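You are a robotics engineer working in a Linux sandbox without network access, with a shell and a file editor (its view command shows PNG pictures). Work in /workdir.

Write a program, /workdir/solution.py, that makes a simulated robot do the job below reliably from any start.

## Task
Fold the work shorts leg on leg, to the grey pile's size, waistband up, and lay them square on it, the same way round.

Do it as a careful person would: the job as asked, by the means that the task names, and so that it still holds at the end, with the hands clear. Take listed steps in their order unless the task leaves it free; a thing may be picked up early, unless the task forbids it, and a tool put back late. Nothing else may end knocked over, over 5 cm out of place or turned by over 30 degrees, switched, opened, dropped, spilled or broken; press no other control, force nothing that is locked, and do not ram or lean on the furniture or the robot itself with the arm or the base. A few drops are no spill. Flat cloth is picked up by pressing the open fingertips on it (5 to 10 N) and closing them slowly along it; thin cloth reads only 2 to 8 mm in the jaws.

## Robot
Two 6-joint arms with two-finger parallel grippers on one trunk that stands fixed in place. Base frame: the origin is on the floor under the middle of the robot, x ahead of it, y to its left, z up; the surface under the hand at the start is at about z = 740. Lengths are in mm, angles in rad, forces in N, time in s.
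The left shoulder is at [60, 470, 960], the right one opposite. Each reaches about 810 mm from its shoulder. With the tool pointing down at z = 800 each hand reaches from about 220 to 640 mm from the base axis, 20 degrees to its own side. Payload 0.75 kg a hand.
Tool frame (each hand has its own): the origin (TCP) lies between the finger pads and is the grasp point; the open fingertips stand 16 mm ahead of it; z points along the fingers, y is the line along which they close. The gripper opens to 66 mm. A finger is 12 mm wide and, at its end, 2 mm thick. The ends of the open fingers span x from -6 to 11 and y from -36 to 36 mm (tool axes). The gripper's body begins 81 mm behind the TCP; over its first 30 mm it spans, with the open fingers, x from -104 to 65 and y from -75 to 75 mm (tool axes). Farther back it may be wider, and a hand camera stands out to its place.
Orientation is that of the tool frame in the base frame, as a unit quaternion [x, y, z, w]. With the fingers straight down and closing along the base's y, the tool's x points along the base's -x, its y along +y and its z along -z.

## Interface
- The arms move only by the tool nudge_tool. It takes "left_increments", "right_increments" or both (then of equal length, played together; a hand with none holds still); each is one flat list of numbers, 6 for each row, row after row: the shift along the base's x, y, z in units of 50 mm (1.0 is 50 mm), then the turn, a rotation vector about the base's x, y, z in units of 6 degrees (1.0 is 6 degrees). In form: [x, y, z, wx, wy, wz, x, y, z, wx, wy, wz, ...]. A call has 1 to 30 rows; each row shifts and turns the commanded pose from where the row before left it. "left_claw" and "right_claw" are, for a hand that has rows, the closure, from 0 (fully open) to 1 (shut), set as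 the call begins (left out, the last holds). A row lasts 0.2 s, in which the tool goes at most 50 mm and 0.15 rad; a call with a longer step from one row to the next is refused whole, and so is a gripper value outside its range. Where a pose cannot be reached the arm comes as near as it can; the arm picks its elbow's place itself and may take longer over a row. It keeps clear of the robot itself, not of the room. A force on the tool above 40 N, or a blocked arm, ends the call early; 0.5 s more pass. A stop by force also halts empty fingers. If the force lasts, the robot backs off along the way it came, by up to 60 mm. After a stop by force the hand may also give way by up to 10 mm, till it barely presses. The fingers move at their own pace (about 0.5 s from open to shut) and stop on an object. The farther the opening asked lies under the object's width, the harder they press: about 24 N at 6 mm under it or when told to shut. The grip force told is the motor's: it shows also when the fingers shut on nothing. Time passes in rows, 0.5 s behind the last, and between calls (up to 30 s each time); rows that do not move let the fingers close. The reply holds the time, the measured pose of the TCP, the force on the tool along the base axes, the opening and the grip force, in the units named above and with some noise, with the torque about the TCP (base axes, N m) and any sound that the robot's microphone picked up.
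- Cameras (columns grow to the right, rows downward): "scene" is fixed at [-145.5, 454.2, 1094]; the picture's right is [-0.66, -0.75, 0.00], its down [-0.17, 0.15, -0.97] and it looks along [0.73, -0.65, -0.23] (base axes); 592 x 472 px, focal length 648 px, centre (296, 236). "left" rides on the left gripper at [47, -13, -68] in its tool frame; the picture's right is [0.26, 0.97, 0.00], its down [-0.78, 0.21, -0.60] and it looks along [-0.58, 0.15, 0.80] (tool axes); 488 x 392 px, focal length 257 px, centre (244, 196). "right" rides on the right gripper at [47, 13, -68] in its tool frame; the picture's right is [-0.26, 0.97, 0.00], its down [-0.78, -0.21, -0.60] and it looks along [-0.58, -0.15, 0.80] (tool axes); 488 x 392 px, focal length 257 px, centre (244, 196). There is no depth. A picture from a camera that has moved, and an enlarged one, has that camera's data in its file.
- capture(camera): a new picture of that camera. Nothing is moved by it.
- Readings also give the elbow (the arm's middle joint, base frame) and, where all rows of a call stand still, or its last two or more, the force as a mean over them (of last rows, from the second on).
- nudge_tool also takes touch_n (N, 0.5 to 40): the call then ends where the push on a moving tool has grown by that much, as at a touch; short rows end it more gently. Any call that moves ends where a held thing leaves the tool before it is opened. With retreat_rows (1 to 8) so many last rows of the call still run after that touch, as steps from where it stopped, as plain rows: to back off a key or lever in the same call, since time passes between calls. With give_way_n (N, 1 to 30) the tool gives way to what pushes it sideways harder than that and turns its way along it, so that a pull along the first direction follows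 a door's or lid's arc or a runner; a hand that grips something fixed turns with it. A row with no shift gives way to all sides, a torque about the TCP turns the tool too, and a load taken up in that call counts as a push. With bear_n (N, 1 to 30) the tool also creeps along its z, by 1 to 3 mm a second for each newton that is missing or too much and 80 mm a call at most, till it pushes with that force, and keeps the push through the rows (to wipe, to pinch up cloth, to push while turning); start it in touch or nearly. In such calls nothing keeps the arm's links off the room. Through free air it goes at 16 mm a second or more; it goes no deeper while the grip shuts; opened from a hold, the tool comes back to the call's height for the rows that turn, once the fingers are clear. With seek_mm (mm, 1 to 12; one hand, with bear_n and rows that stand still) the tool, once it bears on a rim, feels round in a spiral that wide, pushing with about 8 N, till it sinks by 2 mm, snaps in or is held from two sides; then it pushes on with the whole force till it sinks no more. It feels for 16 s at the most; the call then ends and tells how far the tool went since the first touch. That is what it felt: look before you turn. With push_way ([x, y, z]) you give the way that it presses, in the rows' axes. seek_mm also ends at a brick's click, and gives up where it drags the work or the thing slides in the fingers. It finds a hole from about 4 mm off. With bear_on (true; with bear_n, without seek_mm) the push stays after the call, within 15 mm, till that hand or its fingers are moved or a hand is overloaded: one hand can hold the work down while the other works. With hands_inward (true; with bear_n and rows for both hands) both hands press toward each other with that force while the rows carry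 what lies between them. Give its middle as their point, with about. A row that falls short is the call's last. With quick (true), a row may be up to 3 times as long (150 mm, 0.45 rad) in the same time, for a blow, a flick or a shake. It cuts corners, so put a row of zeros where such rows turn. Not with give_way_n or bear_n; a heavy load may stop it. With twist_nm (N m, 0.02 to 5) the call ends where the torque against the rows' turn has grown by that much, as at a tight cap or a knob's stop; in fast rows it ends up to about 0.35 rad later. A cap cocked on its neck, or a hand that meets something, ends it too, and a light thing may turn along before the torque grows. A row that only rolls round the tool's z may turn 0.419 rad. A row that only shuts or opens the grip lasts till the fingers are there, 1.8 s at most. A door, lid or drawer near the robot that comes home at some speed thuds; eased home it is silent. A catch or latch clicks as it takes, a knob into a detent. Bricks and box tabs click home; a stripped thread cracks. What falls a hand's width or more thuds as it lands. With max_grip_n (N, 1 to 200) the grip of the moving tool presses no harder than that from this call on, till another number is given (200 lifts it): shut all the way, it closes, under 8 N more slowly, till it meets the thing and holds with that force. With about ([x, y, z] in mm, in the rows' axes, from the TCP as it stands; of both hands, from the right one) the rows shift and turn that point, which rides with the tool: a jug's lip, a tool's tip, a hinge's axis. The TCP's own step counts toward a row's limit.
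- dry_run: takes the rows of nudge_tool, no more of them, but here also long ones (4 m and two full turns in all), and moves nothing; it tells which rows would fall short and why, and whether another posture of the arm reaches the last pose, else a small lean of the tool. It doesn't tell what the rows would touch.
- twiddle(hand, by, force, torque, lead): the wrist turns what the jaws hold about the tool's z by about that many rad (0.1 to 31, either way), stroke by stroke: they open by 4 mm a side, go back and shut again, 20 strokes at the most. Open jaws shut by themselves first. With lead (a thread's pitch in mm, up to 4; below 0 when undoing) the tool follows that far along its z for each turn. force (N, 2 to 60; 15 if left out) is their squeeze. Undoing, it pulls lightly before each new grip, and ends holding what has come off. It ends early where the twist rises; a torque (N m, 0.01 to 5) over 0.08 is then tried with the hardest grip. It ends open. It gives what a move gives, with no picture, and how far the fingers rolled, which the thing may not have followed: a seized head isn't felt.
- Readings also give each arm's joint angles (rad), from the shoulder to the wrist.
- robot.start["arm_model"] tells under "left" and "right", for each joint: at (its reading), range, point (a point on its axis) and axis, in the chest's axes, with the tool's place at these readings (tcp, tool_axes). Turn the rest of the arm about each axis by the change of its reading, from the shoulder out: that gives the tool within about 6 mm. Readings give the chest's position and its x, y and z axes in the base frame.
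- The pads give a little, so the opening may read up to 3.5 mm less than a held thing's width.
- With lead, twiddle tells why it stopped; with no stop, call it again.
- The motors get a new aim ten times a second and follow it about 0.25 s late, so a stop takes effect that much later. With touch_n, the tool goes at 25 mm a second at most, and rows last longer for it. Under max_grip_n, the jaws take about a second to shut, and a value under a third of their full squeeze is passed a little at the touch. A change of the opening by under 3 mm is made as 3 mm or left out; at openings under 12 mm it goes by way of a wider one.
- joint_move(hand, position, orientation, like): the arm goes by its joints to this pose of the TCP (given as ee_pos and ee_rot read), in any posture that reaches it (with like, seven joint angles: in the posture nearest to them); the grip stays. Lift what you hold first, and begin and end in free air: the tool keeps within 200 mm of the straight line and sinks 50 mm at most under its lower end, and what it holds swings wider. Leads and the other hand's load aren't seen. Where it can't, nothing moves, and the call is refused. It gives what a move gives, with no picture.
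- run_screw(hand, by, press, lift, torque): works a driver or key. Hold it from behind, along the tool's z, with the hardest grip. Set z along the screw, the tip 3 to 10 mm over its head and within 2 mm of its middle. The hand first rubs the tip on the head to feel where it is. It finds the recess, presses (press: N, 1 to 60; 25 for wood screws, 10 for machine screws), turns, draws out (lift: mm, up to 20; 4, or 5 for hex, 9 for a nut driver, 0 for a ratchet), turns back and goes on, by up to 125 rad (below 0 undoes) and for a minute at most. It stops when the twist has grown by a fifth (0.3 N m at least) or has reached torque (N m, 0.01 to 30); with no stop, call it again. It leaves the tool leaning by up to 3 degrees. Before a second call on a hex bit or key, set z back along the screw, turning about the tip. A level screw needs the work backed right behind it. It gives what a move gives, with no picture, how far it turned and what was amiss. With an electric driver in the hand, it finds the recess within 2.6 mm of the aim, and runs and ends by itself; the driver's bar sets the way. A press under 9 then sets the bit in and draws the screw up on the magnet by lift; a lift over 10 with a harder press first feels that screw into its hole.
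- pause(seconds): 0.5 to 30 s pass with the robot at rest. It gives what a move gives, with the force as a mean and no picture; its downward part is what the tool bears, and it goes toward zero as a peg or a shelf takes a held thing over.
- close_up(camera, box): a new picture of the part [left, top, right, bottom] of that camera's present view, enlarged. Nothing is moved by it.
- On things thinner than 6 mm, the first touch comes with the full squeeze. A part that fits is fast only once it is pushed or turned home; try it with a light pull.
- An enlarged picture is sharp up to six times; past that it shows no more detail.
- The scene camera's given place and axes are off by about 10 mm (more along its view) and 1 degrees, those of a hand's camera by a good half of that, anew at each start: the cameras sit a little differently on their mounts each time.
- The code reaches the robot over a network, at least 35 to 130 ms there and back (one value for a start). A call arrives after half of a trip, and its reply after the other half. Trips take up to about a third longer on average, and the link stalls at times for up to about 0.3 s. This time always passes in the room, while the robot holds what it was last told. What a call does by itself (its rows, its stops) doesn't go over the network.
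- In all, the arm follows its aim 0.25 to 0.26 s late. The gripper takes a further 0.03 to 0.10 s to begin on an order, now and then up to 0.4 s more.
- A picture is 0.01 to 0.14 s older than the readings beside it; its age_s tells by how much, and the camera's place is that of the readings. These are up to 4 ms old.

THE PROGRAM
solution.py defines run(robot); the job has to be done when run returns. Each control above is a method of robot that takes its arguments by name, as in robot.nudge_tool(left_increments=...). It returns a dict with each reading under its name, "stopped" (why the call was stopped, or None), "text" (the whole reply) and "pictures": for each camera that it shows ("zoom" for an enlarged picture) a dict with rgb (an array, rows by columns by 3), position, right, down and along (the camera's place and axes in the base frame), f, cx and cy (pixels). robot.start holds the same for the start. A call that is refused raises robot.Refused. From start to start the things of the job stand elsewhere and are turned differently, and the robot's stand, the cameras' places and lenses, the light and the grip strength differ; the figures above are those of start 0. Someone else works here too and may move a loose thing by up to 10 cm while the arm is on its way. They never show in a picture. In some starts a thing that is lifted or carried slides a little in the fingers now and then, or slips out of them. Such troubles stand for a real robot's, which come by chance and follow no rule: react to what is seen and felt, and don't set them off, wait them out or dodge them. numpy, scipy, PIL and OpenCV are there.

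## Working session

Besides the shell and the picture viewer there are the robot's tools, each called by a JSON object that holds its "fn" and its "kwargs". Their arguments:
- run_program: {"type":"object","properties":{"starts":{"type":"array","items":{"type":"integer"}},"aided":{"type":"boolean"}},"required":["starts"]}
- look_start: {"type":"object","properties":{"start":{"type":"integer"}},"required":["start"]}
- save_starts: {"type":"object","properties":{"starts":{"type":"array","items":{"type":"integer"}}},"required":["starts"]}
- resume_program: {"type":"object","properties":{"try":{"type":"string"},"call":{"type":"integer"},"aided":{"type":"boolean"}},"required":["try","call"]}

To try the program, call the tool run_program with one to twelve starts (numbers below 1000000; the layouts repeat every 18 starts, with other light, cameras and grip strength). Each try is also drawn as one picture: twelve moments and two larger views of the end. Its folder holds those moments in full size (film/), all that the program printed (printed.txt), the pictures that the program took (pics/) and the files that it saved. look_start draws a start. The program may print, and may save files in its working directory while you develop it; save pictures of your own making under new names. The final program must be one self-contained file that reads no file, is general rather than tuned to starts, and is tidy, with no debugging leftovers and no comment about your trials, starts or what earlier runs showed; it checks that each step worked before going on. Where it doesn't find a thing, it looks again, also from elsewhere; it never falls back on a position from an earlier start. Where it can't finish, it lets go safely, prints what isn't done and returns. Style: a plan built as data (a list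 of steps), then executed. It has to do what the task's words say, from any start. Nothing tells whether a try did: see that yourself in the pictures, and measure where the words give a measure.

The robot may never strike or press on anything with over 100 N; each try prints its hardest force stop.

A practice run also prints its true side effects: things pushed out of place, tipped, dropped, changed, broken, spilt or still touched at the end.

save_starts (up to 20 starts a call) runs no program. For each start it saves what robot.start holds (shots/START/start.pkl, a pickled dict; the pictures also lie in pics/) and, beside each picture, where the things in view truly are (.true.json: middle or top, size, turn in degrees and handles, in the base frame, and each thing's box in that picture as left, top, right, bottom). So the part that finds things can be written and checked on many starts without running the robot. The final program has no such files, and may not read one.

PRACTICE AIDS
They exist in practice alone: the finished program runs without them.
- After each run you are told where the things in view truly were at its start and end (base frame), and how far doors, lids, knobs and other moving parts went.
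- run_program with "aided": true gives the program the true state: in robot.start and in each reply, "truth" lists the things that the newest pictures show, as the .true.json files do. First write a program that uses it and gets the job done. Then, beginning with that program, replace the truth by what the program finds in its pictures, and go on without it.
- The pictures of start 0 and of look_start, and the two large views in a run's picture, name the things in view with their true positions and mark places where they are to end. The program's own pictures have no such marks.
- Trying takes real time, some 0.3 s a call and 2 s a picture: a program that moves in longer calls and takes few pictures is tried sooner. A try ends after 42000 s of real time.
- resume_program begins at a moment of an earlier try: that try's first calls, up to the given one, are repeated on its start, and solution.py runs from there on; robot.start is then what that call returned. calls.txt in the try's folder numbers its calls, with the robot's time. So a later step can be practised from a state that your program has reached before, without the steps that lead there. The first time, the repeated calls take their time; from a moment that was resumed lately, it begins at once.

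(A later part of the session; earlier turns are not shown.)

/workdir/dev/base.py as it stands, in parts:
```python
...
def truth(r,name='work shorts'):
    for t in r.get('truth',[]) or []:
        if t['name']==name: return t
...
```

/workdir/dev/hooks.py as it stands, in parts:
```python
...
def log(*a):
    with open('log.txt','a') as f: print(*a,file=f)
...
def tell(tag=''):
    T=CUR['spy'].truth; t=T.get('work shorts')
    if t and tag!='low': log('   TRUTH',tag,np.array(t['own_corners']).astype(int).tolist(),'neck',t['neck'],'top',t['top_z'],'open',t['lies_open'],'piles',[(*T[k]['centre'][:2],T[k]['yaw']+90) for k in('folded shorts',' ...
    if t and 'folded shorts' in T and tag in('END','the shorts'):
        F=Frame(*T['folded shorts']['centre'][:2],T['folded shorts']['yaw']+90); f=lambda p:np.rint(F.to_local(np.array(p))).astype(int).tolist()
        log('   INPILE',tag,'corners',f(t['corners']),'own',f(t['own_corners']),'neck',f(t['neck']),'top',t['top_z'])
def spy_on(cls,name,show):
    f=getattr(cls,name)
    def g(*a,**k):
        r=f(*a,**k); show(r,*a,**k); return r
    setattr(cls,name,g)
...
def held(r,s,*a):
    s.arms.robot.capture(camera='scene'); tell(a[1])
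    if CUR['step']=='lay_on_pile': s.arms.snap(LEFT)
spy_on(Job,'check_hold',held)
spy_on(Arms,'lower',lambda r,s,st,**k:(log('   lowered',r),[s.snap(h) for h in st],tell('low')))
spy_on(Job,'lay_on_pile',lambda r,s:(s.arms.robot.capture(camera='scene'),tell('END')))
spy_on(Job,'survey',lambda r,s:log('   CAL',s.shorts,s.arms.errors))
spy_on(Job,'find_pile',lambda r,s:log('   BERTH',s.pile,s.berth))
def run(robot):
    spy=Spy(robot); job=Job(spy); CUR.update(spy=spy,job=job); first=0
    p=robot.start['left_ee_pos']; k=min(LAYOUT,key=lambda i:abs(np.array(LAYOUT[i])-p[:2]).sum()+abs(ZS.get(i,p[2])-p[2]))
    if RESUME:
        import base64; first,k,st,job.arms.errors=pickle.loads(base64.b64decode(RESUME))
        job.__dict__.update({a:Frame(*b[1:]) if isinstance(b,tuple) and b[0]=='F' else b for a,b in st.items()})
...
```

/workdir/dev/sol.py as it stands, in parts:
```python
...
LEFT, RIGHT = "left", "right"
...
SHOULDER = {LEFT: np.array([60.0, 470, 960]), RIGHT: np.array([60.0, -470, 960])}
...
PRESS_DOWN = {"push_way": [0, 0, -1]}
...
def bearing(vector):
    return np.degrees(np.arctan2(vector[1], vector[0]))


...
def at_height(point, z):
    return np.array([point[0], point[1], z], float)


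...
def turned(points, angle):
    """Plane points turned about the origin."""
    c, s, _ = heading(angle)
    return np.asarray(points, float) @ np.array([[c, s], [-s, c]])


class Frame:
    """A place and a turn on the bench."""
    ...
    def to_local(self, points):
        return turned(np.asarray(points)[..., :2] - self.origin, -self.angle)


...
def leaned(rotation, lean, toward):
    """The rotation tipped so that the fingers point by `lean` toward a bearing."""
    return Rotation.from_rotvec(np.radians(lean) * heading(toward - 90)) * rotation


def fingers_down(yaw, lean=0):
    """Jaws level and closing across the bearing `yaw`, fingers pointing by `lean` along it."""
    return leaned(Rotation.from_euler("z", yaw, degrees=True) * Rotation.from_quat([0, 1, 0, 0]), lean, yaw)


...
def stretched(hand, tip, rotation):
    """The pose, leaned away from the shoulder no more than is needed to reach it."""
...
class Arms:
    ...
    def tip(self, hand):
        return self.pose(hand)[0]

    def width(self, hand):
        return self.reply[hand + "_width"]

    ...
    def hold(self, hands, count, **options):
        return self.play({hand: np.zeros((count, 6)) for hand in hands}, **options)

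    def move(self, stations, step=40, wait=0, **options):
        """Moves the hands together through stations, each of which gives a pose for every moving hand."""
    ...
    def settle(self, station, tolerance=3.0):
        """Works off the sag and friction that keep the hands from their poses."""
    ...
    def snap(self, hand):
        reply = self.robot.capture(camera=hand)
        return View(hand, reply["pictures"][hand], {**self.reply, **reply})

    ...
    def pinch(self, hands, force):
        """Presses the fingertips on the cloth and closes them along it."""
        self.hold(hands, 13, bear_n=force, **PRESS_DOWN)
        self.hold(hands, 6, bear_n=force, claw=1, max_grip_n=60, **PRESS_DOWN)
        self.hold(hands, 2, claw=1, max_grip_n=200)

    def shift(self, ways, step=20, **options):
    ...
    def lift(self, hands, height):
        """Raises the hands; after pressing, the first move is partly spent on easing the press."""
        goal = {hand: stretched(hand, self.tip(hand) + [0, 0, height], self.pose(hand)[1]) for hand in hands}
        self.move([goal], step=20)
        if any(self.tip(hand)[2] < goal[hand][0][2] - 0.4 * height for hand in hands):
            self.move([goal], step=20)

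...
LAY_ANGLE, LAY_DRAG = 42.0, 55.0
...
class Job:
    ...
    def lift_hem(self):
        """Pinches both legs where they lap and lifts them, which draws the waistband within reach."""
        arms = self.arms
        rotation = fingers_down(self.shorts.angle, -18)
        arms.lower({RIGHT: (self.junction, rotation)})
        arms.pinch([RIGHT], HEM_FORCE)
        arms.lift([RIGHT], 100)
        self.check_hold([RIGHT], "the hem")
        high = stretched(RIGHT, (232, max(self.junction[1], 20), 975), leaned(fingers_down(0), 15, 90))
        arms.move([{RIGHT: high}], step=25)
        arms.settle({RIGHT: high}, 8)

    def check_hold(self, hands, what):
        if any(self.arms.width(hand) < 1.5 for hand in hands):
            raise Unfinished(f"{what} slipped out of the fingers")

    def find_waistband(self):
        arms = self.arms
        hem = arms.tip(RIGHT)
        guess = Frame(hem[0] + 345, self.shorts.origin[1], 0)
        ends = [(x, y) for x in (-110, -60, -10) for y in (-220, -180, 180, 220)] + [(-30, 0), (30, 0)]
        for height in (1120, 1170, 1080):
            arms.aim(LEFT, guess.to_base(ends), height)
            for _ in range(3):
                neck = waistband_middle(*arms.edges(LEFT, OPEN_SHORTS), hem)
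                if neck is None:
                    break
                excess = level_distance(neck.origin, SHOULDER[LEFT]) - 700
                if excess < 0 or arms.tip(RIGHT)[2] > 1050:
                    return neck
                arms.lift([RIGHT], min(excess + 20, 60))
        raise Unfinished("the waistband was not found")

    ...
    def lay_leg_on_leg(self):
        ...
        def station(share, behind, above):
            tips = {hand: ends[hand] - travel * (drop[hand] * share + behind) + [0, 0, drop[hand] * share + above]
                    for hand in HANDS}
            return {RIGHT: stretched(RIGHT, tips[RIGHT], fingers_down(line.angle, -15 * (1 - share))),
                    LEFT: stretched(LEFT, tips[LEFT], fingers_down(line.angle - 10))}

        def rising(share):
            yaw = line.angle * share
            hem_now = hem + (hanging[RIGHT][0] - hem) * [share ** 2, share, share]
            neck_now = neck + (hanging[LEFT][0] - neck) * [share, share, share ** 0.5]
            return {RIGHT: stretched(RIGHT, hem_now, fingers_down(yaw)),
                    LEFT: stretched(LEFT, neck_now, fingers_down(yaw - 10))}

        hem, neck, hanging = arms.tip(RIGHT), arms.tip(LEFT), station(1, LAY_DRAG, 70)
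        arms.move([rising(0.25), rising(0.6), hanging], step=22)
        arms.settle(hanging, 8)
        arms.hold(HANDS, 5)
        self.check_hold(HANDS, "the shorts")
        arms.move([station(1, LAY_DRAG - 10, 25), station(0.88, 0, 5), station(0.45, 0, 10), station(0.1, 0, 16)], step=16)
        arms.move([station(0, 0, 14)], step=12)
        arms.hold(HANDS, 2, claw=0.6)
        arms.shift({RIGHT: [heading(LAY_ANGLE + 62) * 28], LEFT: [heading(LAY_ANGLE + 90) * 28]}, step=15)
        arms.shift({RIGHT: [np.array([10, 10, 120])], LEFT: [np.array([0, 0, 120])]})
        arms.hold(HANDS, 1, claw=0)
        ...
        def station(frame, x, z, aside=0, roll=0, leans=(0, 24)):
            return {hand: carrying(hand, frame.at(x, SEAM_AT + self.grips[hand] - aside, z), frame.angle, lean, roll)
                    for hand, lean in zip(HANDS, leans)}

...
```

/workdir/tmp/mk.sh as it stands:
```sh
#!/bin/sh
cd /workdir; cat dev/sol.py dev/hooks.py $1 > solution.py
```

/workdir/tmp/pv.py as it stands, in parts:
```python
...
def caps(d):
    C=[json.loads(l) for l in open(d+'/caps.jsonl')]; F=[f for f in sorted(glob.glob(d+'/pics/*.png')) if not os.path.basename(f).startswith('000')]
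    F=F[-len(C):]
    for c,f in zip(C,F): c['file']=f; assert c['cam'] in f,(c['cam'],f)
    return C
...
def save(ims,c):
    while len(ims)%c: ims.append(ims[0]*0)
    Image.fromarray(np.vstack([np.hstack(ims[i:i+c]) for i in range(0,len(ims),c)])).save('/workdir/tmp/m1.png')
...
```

View /workdir/tmp/m2.png

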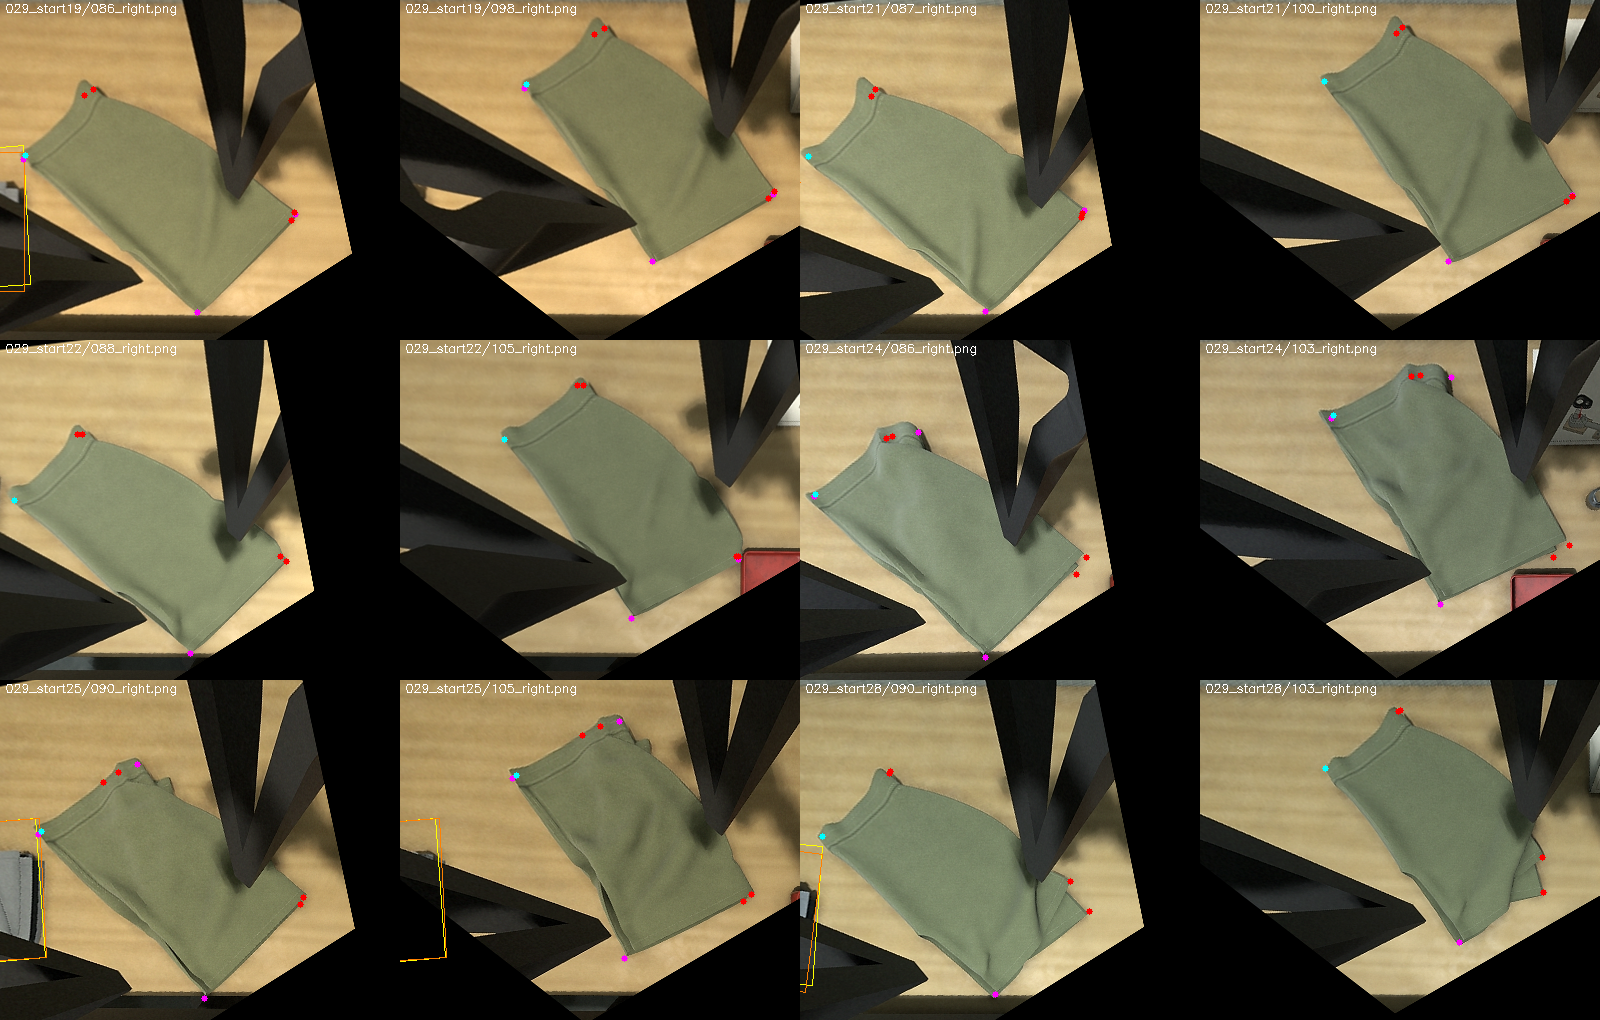

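```bash
cd /workdir && for s in 19 22 24 25; do echo "=== $s"; awk '/STEP 3/,/STEP 6/' runs/029_start$s/log.txt | cut -c1-230 | grep -v "fit " | tail -42 | head -34; done
```

```text
=== 19
#39 t=53 n bear_n=18 r [228.4 -37.2 742.3] F=[-2. -6. 18.] w=65.9 g=0.1 
#40 t=57 n right_claw=1,bear_n=18,max_grip_n=60 r [229.9 -33.2 742.1] F=[-1. -5. 18.] w=3.6 g=32.0 
#41 t=58 n right_claw=1,max_grip_n=200 r [229.9 -33.2 742.1] F=[-2. -5. 18.] w=3.6 g=31.9 
#42 t=59 n  r [226.  -43.4 814.5] F=[ 0.  1. -2.] w=3.4 g=31.9 
   TRUTH the hem [[159, -277, 753], [118, 171, 754], [609, 195, 749], [646, -196, 750]] neck [651.0, 0.0, 743.0] top 834.0 open 0.89 piles [(393.0, 475.0, 3.0), (387.0, 480.0, 0.0)]
#44 t=61 n  r [235.   24.  967.7] F=[ 1.  0. -3.] w=3.4 g=32.3 
#45 t=62 n  r [234.7  22.9 981.7] F=[ 3.  7. -1.] w=3.4 g=31.7 
   settled r want [232.  20. 975.] err [2.7 2.9 6.7] [ 0.4 -0.5  0.1]
STEP 4 pinch_waistband after call 45
#46 t=64 j  l [ 503.7   22.5 1013.5] F=[-4.  4. -2.] w=65.9 g=0.0 
   NECK (555,-16,-4.8)
   TRUTH  [[174, 28, 742], [152, 43, 751], [531, 180, 746], [477, -193, 749]] neck [557.0, -17.0, 742.0] top 996.0 open 0.48 piles [(393.0, 475.0, 3.0), (387.0, 480.0, 0.0)]
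#48 t=66 j  l [529.7 -10.2 839.2] F=[-4.  4. -0.] w=65.9 g=0.2 
#49 t=67 n left_claw=0.45 l [532.3 -14.1 791.7] F=[-3.  5.  1.] w=35.9 g=0.0 
#50 t=68 n  l [531.9 -14.7 756.4] F=[-3.  4.  2.] w=35.9 g=0.0 
   settled l want [532.7 -14.6 756. ] err [-0.8 -0.1  0.4] [-0.1 -0.  -0.3]
   lowered True
#52 t=72 n bear_n=12 l [537.8 -20.5 747.6] F=[-4.  3. 12.] w=36.1 g=0.5 
#53 t=74 n left_claw=1,bear_n=12,max_grip_n=60 l [540.3 -21.4 747.7] F=[-5.  4. 12.] w=3.6 g=31.9 
#54 t=75 n left_claw=1,max_grip_n=200 l [540.3 -21.4 747.7] F=[-4.  5. 13.] w=3.6 g=31.8 
#55 t=77 n  l [531.5 -12.7 757.3] F=[ 4. -6. -3.] w=3.6 g=31.8 
#56 t=78 n  l [536.5 -21.  791. ] F=[ 1. -3. -2.] w=3.6 g=31.6 
   TRUTH the waistband [[176, 28, 742], [153, 42, 751], [538, 150, 747], [469, -183, 750]] neck [560.0, -27.0, 791.0] top 998.0 open 0.44 piles [(393.0, 475.0, 3.0), (387.0, 480.0, 0.0)]
STEP 5 lay_leg_on_leg after call 57
#58 t=82 n  l [ 715.3  137.5 1005.5] F=[-4.  0. -2.] w=3.6 g=32.2 r [ 479.8 -183.1 1057.3] F=[-5. -2. -5.] w=3.4 g=31.9 
#59 t=83 n  l [713.7 149.8 989.4] F=[ 7. -6.  0.] w=3.6 g=31.6 r [ 487.7 -182.  1040. ] F=[ 4.  3. -1.] w=3.4 g=31.9 
#60 t=84 n  l [711.8 152.1 996.2] F=[ 6. -7.  0.] w=3.6 g=32.0 r [ 485.3 -183.8 1043.6] F=[9. 8. 1.] w=3.4 g=31.8 
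   settled r want [ 484.9 -185.9 1048. ] err [ 0.4  2.1 -4.4] [-0.2  0.4  0.1] l want [714.1 156.4 996. ] err [-2.3 -4.4  0.2] [-0.1 -0.1 -0.5]
#61 t=86 n  l [711.4 151.7 996. ] F=[ 5. -6. -0.] w=3.6 g=31.6 r [ 485.1 -183.8 1043.8] F=[8. 7. 1.] w=3.4 g=31.7 
   TRUTH the shorts [[451, -248, 797], [404, -227, 802], [679, 162, 816], [736, 112, 812]] neck [732.0, 166.0, 995.0] top 1058.0 open 0.13 piles [(393.0, 475.0, 3.0), (387.0, 480.0, 0.0)]
   INPILE the shorts corners [[20, -725], [333, -345], [269, -328], [-26, -702]] own [[20, -725], [-26, -702], [269, -328], [324, -380]] neck [322, -326] top 1058.0
#63 t=92 n  l [524.  284.1 788.9] F=[ 2. -7. -2.] w=3.4 g=31.8 r [266.2 -46.5 798.8] F=[2. 1. 0.] w=3.4 g=31.3 
#64 t=93 n  l [520.1 294.4 769.1] F=[-3. -5.  1.] w=3.4 g=32.0 r [246. -23. 754.] F=[ 3. -1.  2.] w=3.4 g=31.8 
#65 t=95 n left_claw=0.6 l [518.6 289.1 768.6] F=[ 1. -0.  0.] w=26.5 g=0.1 r [247.6 -23.8 753.4] F=[ 1.  4. -1.] w=26.5 g=0.0 
=== 22
#40 t=62 n right_claw=1,bear_n=18,max_grip_n=60 r [286.   13.9 743.8] F=[-2. -4. 18.] w=7.0 g=17.6 
#41 t=63 n right_claw=1,max_grip_n=200 r [286.   13.9 743.8] F=[-1. -4. 18.] w=7.0 g=18.1 
#42 t=64 n  r [281.8   2.9 807.7] F=[ 2.  2. -3.] w=6.6 g=16.7 
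   TRUTH the hem [[208, -222, 753], [166, 223, 739], [660, 248, 746], [694, -144, 751]] neck [697.0, 52.0, 743.0] top 823.0 open 0.89 piles [(501.0, 531.0, 0.0), (495.0, 536.0, -2.0)]
#44 t=67 n  r [236.9  29.3 980.3] F=[ 3.  6. -2.] w=6.5 g=16.5 
#45 t=68 n  r [233.1  19.6 974.8] F=[ 3.  6. -1.] w=6.5 g=16.0 
   settled r want [232.  20. 975.] err [ 1.1 -0.4 -0.2] [-0.3 -0.4  0.2]
STEP 4 pinch_waistband after call 45
#46 t=70 j  l [539.6  40.5 962.5] F=[-4.  3.  0.] w=66.0 g=0.1 
   NECK (548,32,-2.6)
   TRUTH  [[171, 6, 743], [171, 10, 721], [505, 225, 746], [524, -160, 749]] neck [544.0, 33.0, 742.0] top 988.0 open 0.48 piles [(501.0, 531.0, 0.0), (495.0, 536.0, -2.0)]
#48 t=72 j  l [522.2  35.2 840.3] F=[-4.  6.  0.] w=66.0 g=0.0 
#49 t=73 n left_claw=0.45 l [525.3  32.  796.5] F=[-0. -0.  2.] w=36.0 g=0.0 
#50 t=74 n  l [524.2  35.5 751.3] F=[-4.  4.  1.] w=36.0 g=0.0 
#51 t=75 n  l [527.   32.3 755.6] F=[-5.  5.  1.] w=36.0 g=0.0 
   settled l want [525.6  32.8 756. ] err [ 1.5 -0.5 -0.4] [ 0.2 -0.2  0.1]
   lowered True
#53 t=78 n bear_n=12 l [531.3  28.3 744.2] F=[-4.  4. 13.] w=36.2 g=0.6 
#54 t=81 n left_claw=1,bear_n=12,max_grip_n=60 l [533.3  27.  744.3] F=[-3.  3. 14.] w=4.9 g=20.7 
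#55 t=82 n left_claw=1,max_grip_n=200 l [533.3  26.9 744.3] F=[-3.  3. 14.] w=4.9 g=20.9 
#56 t=83 n  l [524.5  34.8 756.4] F=[ 5. -5. -2.] w=4.8 g=19.9 
#57 t=84 n  l [531.3  26.2 791.4] F=[ 4. -4. -2.] w=4.8 g=20.4 
   TRUTH the waistband [[173, 3, 745], [172, 7, 723], [508, 191, 745], [525, -134, 750]] neck [549.0, 29.0, 800.0] top 990.0 open 0.44 piles [(501.0, 531.0, 0.0), (495.0, 536.0, -2.0)]
STEP 5 lay_leg_on_leg after call 58
#59 t=89 n  l [ 713.8  154.6 1001.7] F=[-2. -1. -1.] w=4.1 g=33.2 r [ 480.4 -170.1 1055.6] F=[-5. -3. -4.] w=6.5 g=16.6 
#60 t=90 n  l [713.2 163.2 987.9] F=[ 7. -6.  0.] w=4.1 g=33.0 r [ 485.6 -168.8 1046.2] F=[4. 4. 0.] w=6.5 g=15.8 
#61 t=91 n  l [713.3 167.3 996.8] F=[ 8. -7. -0.] w=4.1 g=33.3 
   settled r want [ 484.9 -171.5 1048. ] err [ 0.5  3.2 -2.3] [0.1 0.6 0.7] l want [714.1 170.8 996. ] err [-0.7 -3.4  0.8] [-0.1 -0.2 -0.3]
#62 t=92 n  l [713.2 167.5 997. ] F=[ 6. -6. -1.] w=4.1 g=32.8 r [ 485.3 -168.  1045.6] F=[ 4.  5. -0.] w=6.5 g=16.1 
   TRUTH the shorts [[462, -200, 811], [443, -239, 799], [697, 171, 816], [727, 130, 821]] neck [724.0, 187.0, 1002.0] top 1059.0 open 0.15 piles [(501.0, 531.0, 0.0), (495.0, 536.0, -2.0)]
   INPILE the shorts corners [[-46, -769], [230, -361], [217, -346], [-59, -767]] own [[-39, -731], [-58, -770], [196, -360], [226, -401]] neck [223, -344] top 1059.0
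#64 t=98 n  l [524.  300.4 789.2] F=[ 2. -7. -2.] w=4.1 g=33.2 r [268.  -27.9 788.8] F=[ 1. -0. -0.] w=6.5 g=16.8 
#65 t=100 n  l [519.1 307.3 768.2] F=[-2. -5.  1.] w=3.9 g=32.9 r [248.   -9.5 755.1] F=[ 2. -1.  2.] w=6.5 g=16.6 
#66 t=102 n left_claw=0.6 l [525.1 325.  767.4] F=[ 1. -1.  1.] w=25.8 g=0.0 r [252.2  -7.4 757.4] F=[1. 1. 0.] w=26.5 g=0.0 
=== 24
#40 t=59 n right_claw=1,bear_n=18,max_grip_n=60 r [236.   74.6 742.9] F=[ 0.  2. 18.] w=3.4 g=32.9 
#41 t=60 n right_claw=1,max_grip_n=200 r [236.   74.6 742.9] F=[ 2.  2. 17.] w=3.4 g=33.1 
#42 t=62 n  r [234.1  64.5 805.1] F=[ 2.  7. -3.] w=3.4 g=32.5 
   TRUTH the hem [[167, -180, 749], [124, 280, 755], [615, 296, 749], [654, -96, 750]] neck [656.0, 100.0, 743.0] top 826.0 open 0.9 piles [(335.0, 610.0, 2.0), (329.0, 616.0, -1.0)]
#44 t=64 n  r [233.5  69.4 970.3] F=[ 1.  0. -4.] w=3.4 g=33.1 
   settled r want [232.  65. 975.] err [ 1.5  4.4 -4.7] [-1.2  0.2  0.6]
STEP 4 pinch_waistband after call 44
#45 t=66 j  l [534.7  91.7 962.7] F=[-5.  3. -2.] w=65.9 g=0.1 
   NECK (559,97,13.7)
   TRUTH  [[143, 47, 742], [151, 65, 755], [492, 273, 746], [532, -103, 749]] neck [558.0, 86.0, 742.0] top 988.0 open 0.54 piles [(335.0, 610.0, 2.0), (329.0, 616.0, -1.0)]
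#47 t=68 j  l [532.7  94.  841.3] F=[-4.  4.  0.] w=65.9 g=0.0 
#48 t=68 n left_claw=0.45 l [537.1  93.1 789.7] F=[-6.  5.  1.] w=35.9 g=0.0 
#49 t=70 n  l [538.8  91.8 757.4] F=[-6.  6.  1.] w=35.9 g=0.0 
   settled l want [537.9  91.7 756. ] err [0.8 0.1 1.4] [-0.3 -0.6 -0.3]
   lowered True
#51 t=73 n bear_n=12 l [544.2  88.4 744.2] F=[-2.  1. 12.] w=36.3 g=1.1 
#52 t=79 n left_claw=1,bear_n=12,max_grip_n=60 l [545.9  87.8 744.1] F=[-4.  4. 13.] w=8.4 g=11.5 
#53 t=80 n left_claw=1,max_grip_n=200 l [546.   87.8 744.1] F=[-3.  4. 14.] w=8.4 g=10.8 
#54 t=81 n  l [538.6  92.9 762.5] F=[ 6. -6. -2.] w=8.4 g=10.7 
#55 t=82 n  l [545.   87.9 793. ] F=[ 6. -5. -1.] w=8.4 g=10.5 
   TRUTH the waistband [[154, 44, 742], [154, 66, 752], [505, 245, 746], [521, -88, 751]] neck [563.0, 79.0, 800.0] top 993.0 open 0.48 piles [(335.0, 610.0, 2.0), (329.0, 616.0, -1.0)]
STEP 5 lay_leg_on_leg after call 56
#57 t=87 n  l [714.  172.8 997. ] F=[-2. -0. -2.] w=6.3 g=3.2 r [ 482.  -153.9 1060.2] F=[-5. -4. -5.] w=3.4 g=33.0 
#58 t=88 n  l [715.4 183.5 988.7] F=[ 8. -6.  1.] w=6.3 g=3.4 r [ 486.8 -153.4 1036.9] F=[8. 6. 1.] w=3.4 g=33.6 
#59 t=89 n  r [ 485.  -154.9 1046.9] F=[ 6.  4. -1.] w=3.4 g=33.2 
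#60 t=90 n  l [713.5 183.2 994.1] F=[ 7. -6. -0.] w=6.3 g=3.6 
   settled r want [ 484.9 -155.8 1048. ] err [-0.   0.9 -0.9] [-0.2 -0.1  0.3] l want [714.1 186.5 996. ] err [-0.6 -3.4 -1.9] [ 0.1  0.4 -0.3]
#61 t=91 n  l [713.1 184.1 996.5] F=[ 8. -6.  0.] w=6.3 g=3.6 r [ 484.6 -154.8 1047.4] F=[ 4.  5. -2.] w=3.4 g=33.0 
   TRUTH the shorts [[431, -210, 800], [407, -165, 798], [688, 137, 820], [698, 119, 814]] neck [729.0, 184.0, 1001.0] top 1059.0 open 0.19 piles [(335.0, 610.0, 2.0), (329.0, 616.0, -1.0)]
   INPILE the shorts corners [[107, -816], [379, -439], [372, -434], [47, -792]] own [[67, -823], [45, -777], [336, -485], [346, -503]] neck [379, -439] top 1059.0
#63 t=97 n  l [526.2 316.8 788.4] F=[ 3. -4. -2.] w=2.7 g=33.0 r [264.4 -14.2 795.2] F=[-0. -1. -0.] w=3.4 g=33.3 
#64 t=99 n  l [519.8 323.8 769. ] F=[ 0. -2.  1.] w=2.7 g=32.6 r [244.6   7.1 755.4] F=[-0. -6.  3.] w=3.4 g=33.1 
#65 t=100 n left_claw=0.6 l [521.8 331.2 768.5] F=[-1.  1.  0.] w=26.8 g=0.1 r [238.    9.5 754.8] F=[-1. -3.  1.] w=26.4 g=0.0 
#66 t=101 n  l [499.  353.  756.9] F=[ 4. -2. -1.] w=26.8 g=0.2 r [230.1  34.5 752.5] F=[-2. -6.  1.] w=26.4 g=0.1 
=== 25
#42 t=62 n right_claw=1,max_grip_n=200 r [285.3 -87.9 742.6] F=[-0. -2. 18.] w=4.3 g=20.5 
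#43 t=64 n  r [280.3 -97.8 817.2] F=[ 1.  0. -3.] w=3.9 g=20.7 
   TRUTH the hem [[208, -328, 753], [162, 115, 737], [654, 145, 746], [694, -245, 750]] neck [700.0, -49.0, 743.0] top 842.0 open 0.89 piles [(415.0, 436.0, 6.0), (408.0, 441.0, 4.0)]
#45 t=66 n  r [237.1  25.3 968.9] F=[ 0.  1. -4.] w=3.9 g=20.7 
#46 t=67 n  r [235.2  20.9 979.1] F=[ 3.  5. -1.] w=3.9 g=21.0 
   settled r want [232.  20. 975.] err [3.2 0.9 4.1] [ 0.3 -0.4 -0.4]
STEP 4 pinch_waistband after call 46
#47 t=70 j  l [ 510.2  -28.7 1012.9] F=[-5.  4. -1.] w=65.9 g=0.1 
#49 t=71 n  r [ 232.7   21.5 1026.9] F=[-0. -1. -3.] w=3.9 g=20.8 
   NECK (500,-60,-6.1)
   TRUTH  [[191, 45, 771], [175, 45, 776], [484, 138, 746], [383, -209, 749]] neck [497.0, -61.0, 741.0] top 1046.0 open 0.37 piles [(415.0, 436.0, 6.0), (408.0, 441.0, 4.0)]
#51 t=73 j  l [474.2 -53.3 838.5] F=[-4.  5. -0.] w=65.9 g=0.0 
#52 t=74 n left_claw=0.45 l [478.2 -56.3 791.6] F=[-4.  6.  1.] w=35.9 g=0.1 
#53 t=75 n  l [477.3 -57.7 758.2] F=[-3.  6.  1.] w=35.9 g=0.0 
   settled l want [477.6 -57.7 756. ] err [-0.4 -0.   2.2] [ 0.2 -0.3  0. ]
   lowered True
#55 t=79 n bear_n=12 l [481.1 -64.4 748.2] F=[-4.  5. 12.] w=36.3 g=0.4 
#56 t=81 n left_claw=1,bear_n=12,max_grip_n=60 l [481.7 -65.5 748.1] F=[-5.  6. 13.] w=2.3 g=21.3 
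#57 t=82 n left_claw=1,max_grip_n=200 l [481.7 -65.6 748.1] F=[-5.  7. 14.] w=2.3 g=21.2 
#58 t=83 n  l [476.  -56.5 757.9] F=[ 3. -3. -3.] w=2.3 g=20.5 
#59 t=84 n  l [480.8 -65.7 795.9] F=[ 2. -3. -1.] w=2.3 g=21.3 
   TRUTH the waistband [[193, 44, 774], [175, 43, 779], [486, 108, 745], [377, -207, 750]] neck [495.0, -71.0, 791.0] top 1050.0 open 0.34 piles [(415.0, 436.0, 6.0), (408.0, 441.0, 4.0)]
STEP 5 lay_leg_on_leg after call 60
#61 t=89 n  l [ 712.8  125.9 1012.1] F=[-5.  2. -1.] w=2.3 g=21.0 r [ 481.8 -202.1 1056.2] F=[-4. -3. -5.] w=3.9 g=21.0 
#62 t=90 n  l [714.1 136.  979.6] F=[ 8. -6. -1.] w=2.3 g=21.5 r [ 487.1 -198.7 1036.1] F=[8. 6. 1.] w=3.9 g=21.0 
#63 t=91 n  l [712.8 137.3 992.2] F=[ 1. -3. -2.] w=2.3 g=20.8 r [ 484.9 -200.4 1047.8] F=[7. 6. 1.] w=3.9 g=21.1 
   settled r want [ 484.9 -201.8 1048. ] err [-0.   1.4 -0.2] [-0.1 -0.1  0. ] l want [714.1 140.5 996. ] err [-1.3 -3.2 -3.8] [ 0.   0.4 -0.3]
#64 t=93 n  l [712.9 137.2 993.7] F=[-0. -3. -2.] w=2.3 g=20.9 r [ 484.9 -200.5 1049. ] F=[7. 6. 1.] w=3.9 g=21.0 
   TRUTH the shorts [[447, -256, 799], [405, -245, 807], [691, 97, 815], [709, 65, 805]] neck [725.0, 151.0, 983.0] top 1069.0 open 0.17 piles [(415.0, 436.0, 6.0), (408.0, 441.0, 4.0)]
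   INPILE the shorts corners [[-41, -692], [279, -316], [273, -311], [-82, -670]] own [[-41, -692], [-81, -676], [239, -366], [254, -400]] neck [279, -316] top 1069.0
#66 t=99 n  l [525.  272.3 793.2] F=[ 5. -4. -2.] w=2.0 g=21.1 r [262.1 -61.  795.1] F=[-0. -2.  0.] w=3.9 g=20.7 
#67 t=101 n  l [522.3 278.  769.5] F=[ 0. -2.  2.] w=2.0 g=20.5 r [243.3 -39.7 755. ] F=[-1. -4.  2.] w=3.9 g=20.9 
#68 t=103 n left_claw=0.6 l [523.7 282.6 768.4] F=[ 1. -0.  0.] w=26.1 g=0.1 r [245.2 -39.  754.6] F=[ 2.  3. -0.] w=26.9 g=0.2 
#69 t=104 n  l [504.2 295.9 762.4] F=[ 6. -4.  2.] w=25.4 g=0.0 r [232.7 -10.8 751.1] F=[-3. -5.  0.] w=26.9 g=0.1 
```

```bash
cd /workdir && awk '/STEP 2/,/STEP 6/' runs/029_start28/log.txt | cut -c1-200 | grep -vE "fit |settled|INPILE|lowered" | head -48; python3 - <<'P'
import sys; sys.path.insert(0,'tmp')
from pv import *
ims=[]
for s in (19,28):
    C=caps('runs/029_start%d'%s)
    L=[c for c in C if c['step'] in('lift_hem','pinch_waistband','lay_leg_on_leg') and (c['cam']=='scene' or c['step']=='lift_hem')]
    print([(c['n'],c['cam'],c['step']) for c in L])
    ims+=[np.array(Image.open(c['file']).convert('RGB').resize((440,350))) for c in L[:4]]
save(ims,4)
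P
```

```text
STEP 2 close_legs after call 26
#27 t=35 j  l [228.   86.9 848.5] F=[ 1. -1.  2.] w=66.0 g=0.0 
#28 t=36 n left_claw=0.0 l [228.3  85.4 792.1] F=[ 1. -0.  1.] w=66.0 g=0.0 
#29 t=37 n  l [227.7  85.4 754.2] F=[ 1. -1.  1.] w=66.0 g=0.2 
#31 t=40 n bear_n=7 l [227.9  85.8 741.4] F=[ 0.  1. 11.] w=66.0 g=0.2 
#32 t=42 n bear_n=7 l [232.2  12.7 741.4] F=[-1.  7.  7.] w=65.8 g=0.1 
#33 t=43 n bear_n=7 l [230.9   8.9 741.4] F=[-0.  5.  8.] w=65.8 g=0.1 
#34 t=45 n  l [226.   15.1 845.7] F=[ 0. -0. -3.] w=66.0 g=0.2 
#35 t=47 j  l [331.6 468.4 995.5] F=[ 3. -1.  1.] w=66.0 g=0.2 
STEP 3 lift_hem after call 35
#36 t=48 j  r [222.5 -43.4 844.9] F=[-2. -4.  0.] w=66.0 g=0.1 
#37 t=50 n right_claw=0.0 r [227.4 -33.4 794.6] F=[ 0. -0.  1.] w=66.0 g=0.0 
#38 t=50 n  r [225.3 -38.  756.7] F=[0. 2. 2.] w=66.0 g=0.1 
#40 t=54 n bear_n=18 r [225.5 -37.4 742.9] F=[-2. -5. 17.] w=66.0 g=0.0 
#41 t=57 n right_claw=1,bear_n=18,max_grip_n=60 r [227.  -34.6 742.9] F=[-2. -4. 19.] w=9.4 g=31.1 
#42 t=58 n right_claw=1,max_grip_n=200 r [227.1 -34.5 742.9] F=[-2. -5. 19.] w=9.4 g=31.1 
#43 t=60 n  r [224.2 -45.1 814.6] F=[ 2.  2. -3.] w=3.6 g=32.7 
   TRUTH the hem [[154, -266, 755], [111, 161, 736], [602, 195, 746], [640, -195, 750]] neck [647.0, 0.0, 742.0] top 840.0 open 0.87 piles [(370.0, 494.0, -4.0), (364.0, 500.0, -7.0)]
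#45 t=62 n  r [233.4  23.5 967.2] F=[ 0.  0. -4.] w=3.6 g=32.9 
#46 t=63 n  r [234.3  23.5 981.3] F=[ 3.  6. -1.] w=3.6 g=33.4 
STEP 4 pinch_waistband after call 46
#47 t=65 j  l [ 503.8   22.9 1013.9] F=[-6.  4. -1.] w=66.0 g=0.0 
   NECK (532,-10,-10.5)
   TRUTH  [[213, 91, 746], [165, -16, 741], [550, 188, 745], [478, -196, 749]] neck [534.0, -9.0, 742.0] top 1005.0 open 0.46 piles [(370.0, 494.0, -4.0), (364.0, 500.0, -7.0)]
#49 t=67 j  l [505.5  -2.9 839.7] F=[-5.  5.  0.] w=66.0 g=0.0 
#50 t=68 n left_claw=0.45 l [508.3  -6.  791.6] F=[-3.  4.  2.] w=35.9 g=0.0 
#51 t=69 n  l [509.9  -3.8 754.5] F=[-4.  5.  2.] w=35.9 g=0.2 
#53 t=72 n bear_n=12 l [516.8 -10.3 746.1] F=[-3.  2. 12.] w=36.1 g=0.2 
#54 t=75 n left_claw=1,bear_n=12,max_grip_n=60 l [519.1 -10.6 746. ] F=[ 0. -1. 14.] w=4.9 g=20.2 
#55 t=76 n left_claw=1,max_grip_n=200 l [519.1 -10.6 746. ] F=[ 0.  0. 13.] w=4.9 g=20.5 
#56 t=77 n  l [510.3  -2.2 758.9] F=[ 6. -7. -3.] w=4.7 g=20.0 
#57 t=78 n  l [517.1  -9.4 790.2] F=[-0.  1. -3.] w=4.7 g=19.7 
   TRUTH the waistband [[212, 88, 746], [167, -19, 741], [549, 158, 747], [478, -171, 750]] neck [536.0, -16.0, 799.0] top 1006.0 open 0.43 piles [(370.0, 494.0, -4.0), (364.0, 500.0, -7.0)]
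STEP 5 lay_leg_on_leg after call 58
#59 t=82 n  l [ 713.9  138.6 1011.2] F=[-7.  1. -1.] w=4.2 g=32.7 r [ 483.2 -183.3 1057.1] F=[-5. -3. -5.] w=3.6 g=33.0 
#60 t=83 n  l [713.3 147.8 982.2] F=[ 8. -6.  0.] w=4.2 g=33.0 r [ 485.8 -180.7 1036. ] F=[9. 8. 1.] w=3.6 g=32.8 
#61 t=84 n  l [711.6 149.1 995.4] F=[ 4. -7. -1.] w=4.2 g=33.0 r [ 485.3 -183.5 1045.6] F=[ 6.  5. -2.] w=3.6 g=32.7 
#62 t=85 n  l [711.4 150.7 997.9] F=[ 7. -8.  2.] w=4.2 g=33.3 
#63 t=86 n  l [711.3 151.  997.9] F=[ 6. -8.  1.] w=4.2 g=33.0 r [ 484.7 -183.6 1046.6] F=[ 4.  4. -3.] w=3.6 g=33.3 
   TRUTH the shorts [[455, -164, 801], [472, -245, 797], [702, 142, 814], [735, 111, 823]] neck [725.0, 164.0, 1003.0] top 1072.0 open 0.15 piles [(370.0, 494.0, -4.0), (364.0, 500.0, -7.0)]
#65 t=92 n  l [524.7 285.2 788.3] F=[ 1. -8. -2.] w=3.9 g=32.2 r [266.3 -45.9 800.5] F=[ 3.  2. -0.] w=3.4 g=33.0 
#66 t=94 n  l [520.2 297.3 768.8] F=[-3. -6. -0.] w=3.9 g=33.9 r [246.4 -22.2 755.7] F=[ 2. -1.  3.] w=3.6 g=33.1 
#67 t=100 n left_claw=0.6 l [529.2 323.3 767.7] F=[ 0. -0.  1.] w=26.8 g=0.0 r [233.6 -21.2 752.2] F=[-1. -3.  0.] w=26.5 g=0.0 
#68 t=100 n  l [508.5 342.9 757.4] F=[ 4. -2. -3.] w=26.8 g=0.1 r [228.7   3.  750.6] F=[-3. -7.  2.] w=26.8 g=0.0 
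#69 t=102 n  l [508.1 343.7 872. ] F=[ 0.  0. -2.] w=26.8 g=0.1 r [236.9  13.1 853.9] F=[ 0. -0. -1.] w=26.5 g=0.1 
#70 t=103 n left_claw=0 l [508.4 343.6 872.9] F=[ 0. -1. -2.] w=65.8 g=0.0 r [237.1  13.7 857.1] F=[ 2.  6. -0.] w=65.5 g=0.1 
#71 t=105 j  l [331.4 470.  995.7] F=[4. 0. 0.] w=65.8 g=0.1 
#72 t=106 j  r [ 327.7  -85.3 1034.1] F=[5. 5. 2.] w=65.5 g=0.0 
[(38, 'right', 'lift_hem'), (43, 'scene', 'lift_hem'), (57, 'scene', 'pinch_waistband'), (62, 'scene', 'lay_leg_on_leg')]
[(39, 'right', 'lift_hem'), (44, 'scene', 'lift_hem'), (58, 'scene', 'pinch_waistband'), (64, 'scene', 'lay_leg_on_leg')]
```

View /workdir/tmp/m1.png

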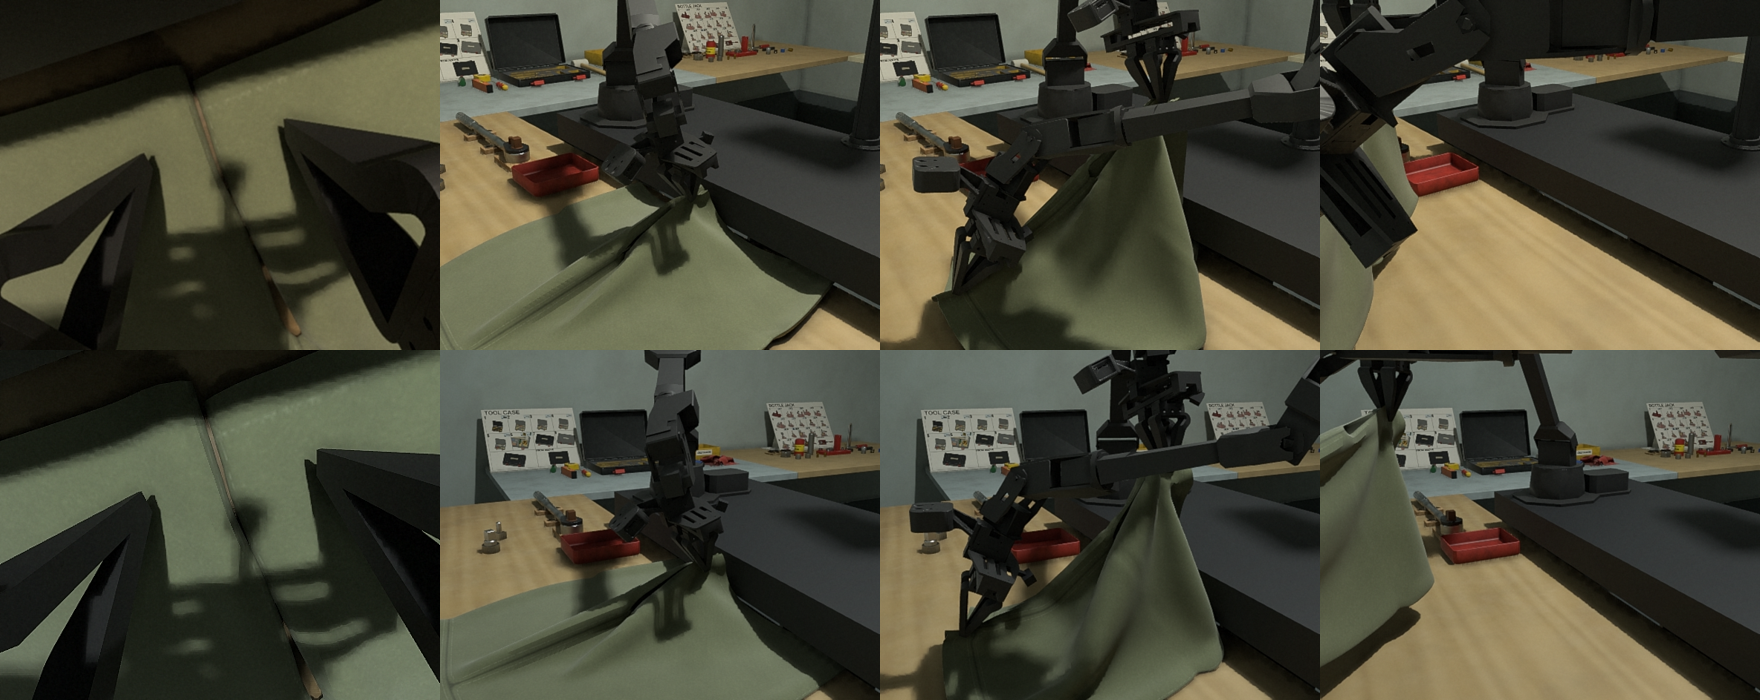

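```bash
cd /workdir
python3 - <<'P'
import re
s=open('dev/sol.py').read()
s=s.replace('''        self.hold(hands, 6, bear_n=force, claw=1, max_grip_n=60, **PRESS_DOWN)
        self.hold(hands, 2, claw=1, max_grip_n=200)
''','''        self.hold(hands, 5, bear_n=force, claw=0.78, max_grip_n=60, **PRESS_DOWN)
        self.hold(hands, 3, bear_n=force, claw=1, max_grip_n=200, **PRESS_DOWN)
''')
s=s.replace('''        arms.lift([RIGHT], 100)
        self.check_hold([RIGHT], "the hem")
        high = stretched(RIGHT, (232, max(self.junction[1], 20), 975), leaned(fingers_down(0), 15, 90))
        arms.move([{RIGHT: high}], step=25)
        arms.settle({RIGHT: high}, 8)
''','''        arms.lift([RIGHT], 40)
        self.check_hold([RIGHT], "the hem")
        x, y = self.junction[0] + 55, self.junction[1]
        within_reach = SHOULDER[LEFT][0] + np.sqrt(685 ** 2 - (SHOULDER[LEFT][1] - self.shorts.origin[1]) ** 2)
        upright = leaned(fingers_down(0), 15, 90)
        path = [((x - 20, y, 860), rotation), ((x, y, 1030), upright),
                ((np.clip(within_reach - 268, 245, x), max(y, 0), 1030), upright)]
        arms.move([{RIGHT: stretched(RIGHT, *pose)} for pose in path], step=25)
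        arms.settle({RIGHT: stretched(RIGHT, *path[-1])}, 8)
''')
s=s.replace("guess = Frame(hem[0] + 345, self.shorts.origin[1], 0)","guess = Frame(hem[0] + 285, self.shorts.origin[1], 0)")
s=s.replace("arms.tip(RIGHT)[2] > 1050","arms.tip(RIGHT)[2] > 1080")
old=s[s.index("        def rising(share):"):s.index("        arms.settle(hanging, 8)")]
s=s.replace(old,'''        neck, hanging = arms.tip(LEFT), station(1, LAY_DRAG, 70)
        raised = {LEFT: stretched(LEFT, at_height(neck - [15, 0, 0], 990), fingers_down(8)),
                  RIGHT: stretched(RIGHT, (255, neck[1] - 130, 1075), fingers_down(20))}
        arms.move([raised, hanging], step=22)
''')
open('dev/sol.py','w').write(s)
h=open('dev/hooks.py').read()
h=h.replace('''    if CUR['step']=='lay_on_pile': s.arms.snap(LEFT)
''','''    if CUR['step']=='lay_on_pile': s.arms.snap(LEFT)
    if CUR['step']=='lay_leg_on_leg': probe(s,'hang')
def probe(job,tag):
    A=job.arms; A.snap(LEFT); t=CUR['spy'].truth.get('work shorts'); l,r=A.tip(LEFT),A.tip(RIGHT); a=bearing(l-r)
    f=lambda p,o:[int(x) for x in (*turned((np.array(p)-o)[:2],-a),p[2]-o[2])]
    if t: log('   PROBE %-8s'%tag,'waist',*[f(p,l) for p in t['own_corners'][2:]],'neck',f(t['neck'],l),'hem',*[f(p,r) for p in t['own_corners'][:2]],'span',int(np.linalg.norm(l-r)),'w',A.width(LEFT),A.width(RIGHT))
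def halved(r,s):
    t=CUR['spy'].truth.get('work shorts')
    if t: log('   HALVED',s.shorts,np.rint(s.shorts.to_local(np.array(t['own_corners']))).astype(int).tolist(),'neck',s.shorts.to_local(t['neck']).round(),'top',t['top_z'])
spy_on(Job,'lay_leg_on_leg',halved); spy_on(Job,'make_room',halved)
''')
h=h.replace("if t and 'folded shorts' in T and tag in('END','the shorts'):","if t and 'folded shorts' in T and tag in('END','the shorts') and CUR['step'] not in('lay_leg_on_leg',):")
open('dev/hooks.py','w').write(h)
P
echo "STOP='lay_leg_on_leg'" > tmp/var.py; tmp/mk.sh tmp/var.py; cat dev/mock2.py | head -60; timeout 500 python3 dev/mock2.py 7 6 2>&1 | tail -20
```

```text
"""kinematic stand-in with flat synthetic pictures: python3 dev/mock2.py start.."""
import sys,os; sys.path.insert(0,'/workdir/dev')
from mock import *
import cv2
class M2(Mock):
    def __init__(s,k,m):
        super().__init__(k); s.m=m; t=[t for t in s.truth if t['name']=='work shorts'][0]; o=np.mean(t['own_corners'][:2],0); s.o=o
        P=base.PILE[k]; s.pile=m.Frame(P[0],P[1],P[2]+90); s.green=m.Frame(o[0],o[1],0).to_base(m.OPEN_OUTLINE)
        for h in SH: s.q[h]=m.read_joints(h,s.start)
    def reply(s):
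        r=super().reply()
        for h in SH: g=-1 if h=='left' else 1; q=s.q[h]; r[h+'_joint angles']=[g*q[0],q[1],0,q[2],g*q[3],q[4],g*q[5]]
        return r
    def capture(s,camera):
        r=s.reply(); m=s.m
        if camera=='scene': return r
        p,R=s.p[camera]; off,mt=m.camera_mount(camera); c=p+R.apply(off+m.TIP); A=R.as_matrix()@mt
        U,V=np.meshgrid(np.arange(488)+.5,np.arange(392)+.5); D=np.stack([(U-244)/257,(V-196)/257,U*0+1],-1)@A.T; im=np.zeros((392,488,3),'u1')+np.array([110,115,125],'u1')
        for poly,z,col in (([(s.o[0]-38,-900),(s.o[0]+630,-900),(s.o[0]+630,720+s.o[1]),(s.o[0]-38,720+s.o[1])],740,(190,155,105)),(s.pile.to_base(m.PILE_OUTLINE),762,(100,108,118)),(s.green,getattr(s,'gz',744),(100,115,85))):
            X=c[:2]+D[...,:2]*((z-c[2])/np.minimum(D[...,2:],-1e-3)); T=cv2.fillPoly(np.zeros((2000,2000),'u1'),[np.rint(np.array(poly)+[500,1000]).astype('i4')],1)
            im[cv2.remap(T,(X[...,0]+500).astype('f4'),(X[...,1]+1000).astype('f4'),cv2.INTER_NEAREST)>0]=col
        F=cv2.fillPoly(np.zeros((392,488),'u1'),[np.array([(0,125),(145,131),(144,160),(40,392),(0,392)]),np.array([(333,175),(488,250),(488,392),(360,392),(320,198)])],1)>0
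        im[F if camera=='left' else F[:,::-1]]=(22,22,24)
        r['pictures']={camera:dict(rgb=im,position=c,right=A[:,0],down=A[:,1],along=A[:,2],f=257.,cx=244.,cy=196.)}; return r
    def nudge_tool(s,**a):
        if a.get('bear_n') and not any(np.any(a.get(h+'_increments',[0])) for h in SH):
            for h in SH:
                if h+'_increments' in a: p,R=s.p[h]; s.p[h]=(p+[0,0,744-(p+R.apply([0,0,16]))[2]],R)
        return super().nudge_tool(**a)
os.chdir('/workdir/tmp')
for k in sys.argv[1:]:
    sp=importlib.util.spec_from_file_location('sol','/workdir/solution.py'); m=importlib.util.module_from_spec(sp); sp.loader.exec_module(m)
    if os.path.exists('log.txt'): os.remove('log.txt')
    print('start',k); r=M2(int(k),m)
    def after(cls,name,f): m.spy_on(cls,name,f)
    def pulled(_,j):
        hem=j.arms.tip('right'); d=m.unit(r.o[:2]+[480,0]-hem[:2]); r.green=m.Frame.through((480,0),hem[:2]+d*335,m.bearing(d)).to_base(m.OPEN_OUTLINE)
    after(m.Job,'lift_hem',pulled)
    loc=m.Arms.locate
    def locate(s,h,shape,guess,**kw):
        if shape is m.HALVED_SHORTS: r.green=guess.to_base(m.HALVED_OUTLINE)
        if shape is m.FOLDED_SHORTS: r.green=r.pile.to_base(m.FOLDED_OUTLINE); r.gz=788
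        return loc(s,h,shape,guess,**kw)
    m.Arms.locate=locate
    after(m.Job,'push',lambda _,j,path:setattr(r,'pile',path[-1][0])); after(m.Job,'lay_on_pile',lambda _,j:setattr(r,'green',r.green*0))
    m.run(r); print('  time',round(r.t),'calls',r.n)
    for l in open('log.txt'):
        if l.startswith(('FAIL','CRASH','   BERTH')) or os.environ.get('V') and not l.startswith(('#','   TRUTH','   settled')): print(l.rstrip()[:200])
        if l.startswith('CRASH'): os.system('tail -12 log.txt')
os.system('rm -f caps.jsonl state*.pkl')
start 7
  call 45: hands near 21 [ 459.6  -15.3 1037.2] [ 245.1   -3.9 1045.2]
  call 47: hands near 24 [ 459.6  -15.3 1037.2] [ 245.1   -3.9 1060. ]
  call 55: left table [546.4 -29.2 755.9] 737.0
  call 56: left table [546.4 -29.2 755.9] 737.0
  call 57: left table [546.4 -29.2 755.9] 737.0
  time 115 calls 72
   BERTH (415,435,6.1) (408,175,-8.0)
start 6
  time 111 calls 68
   BERTH (335,609,2.1) (397,155,0.0)
```

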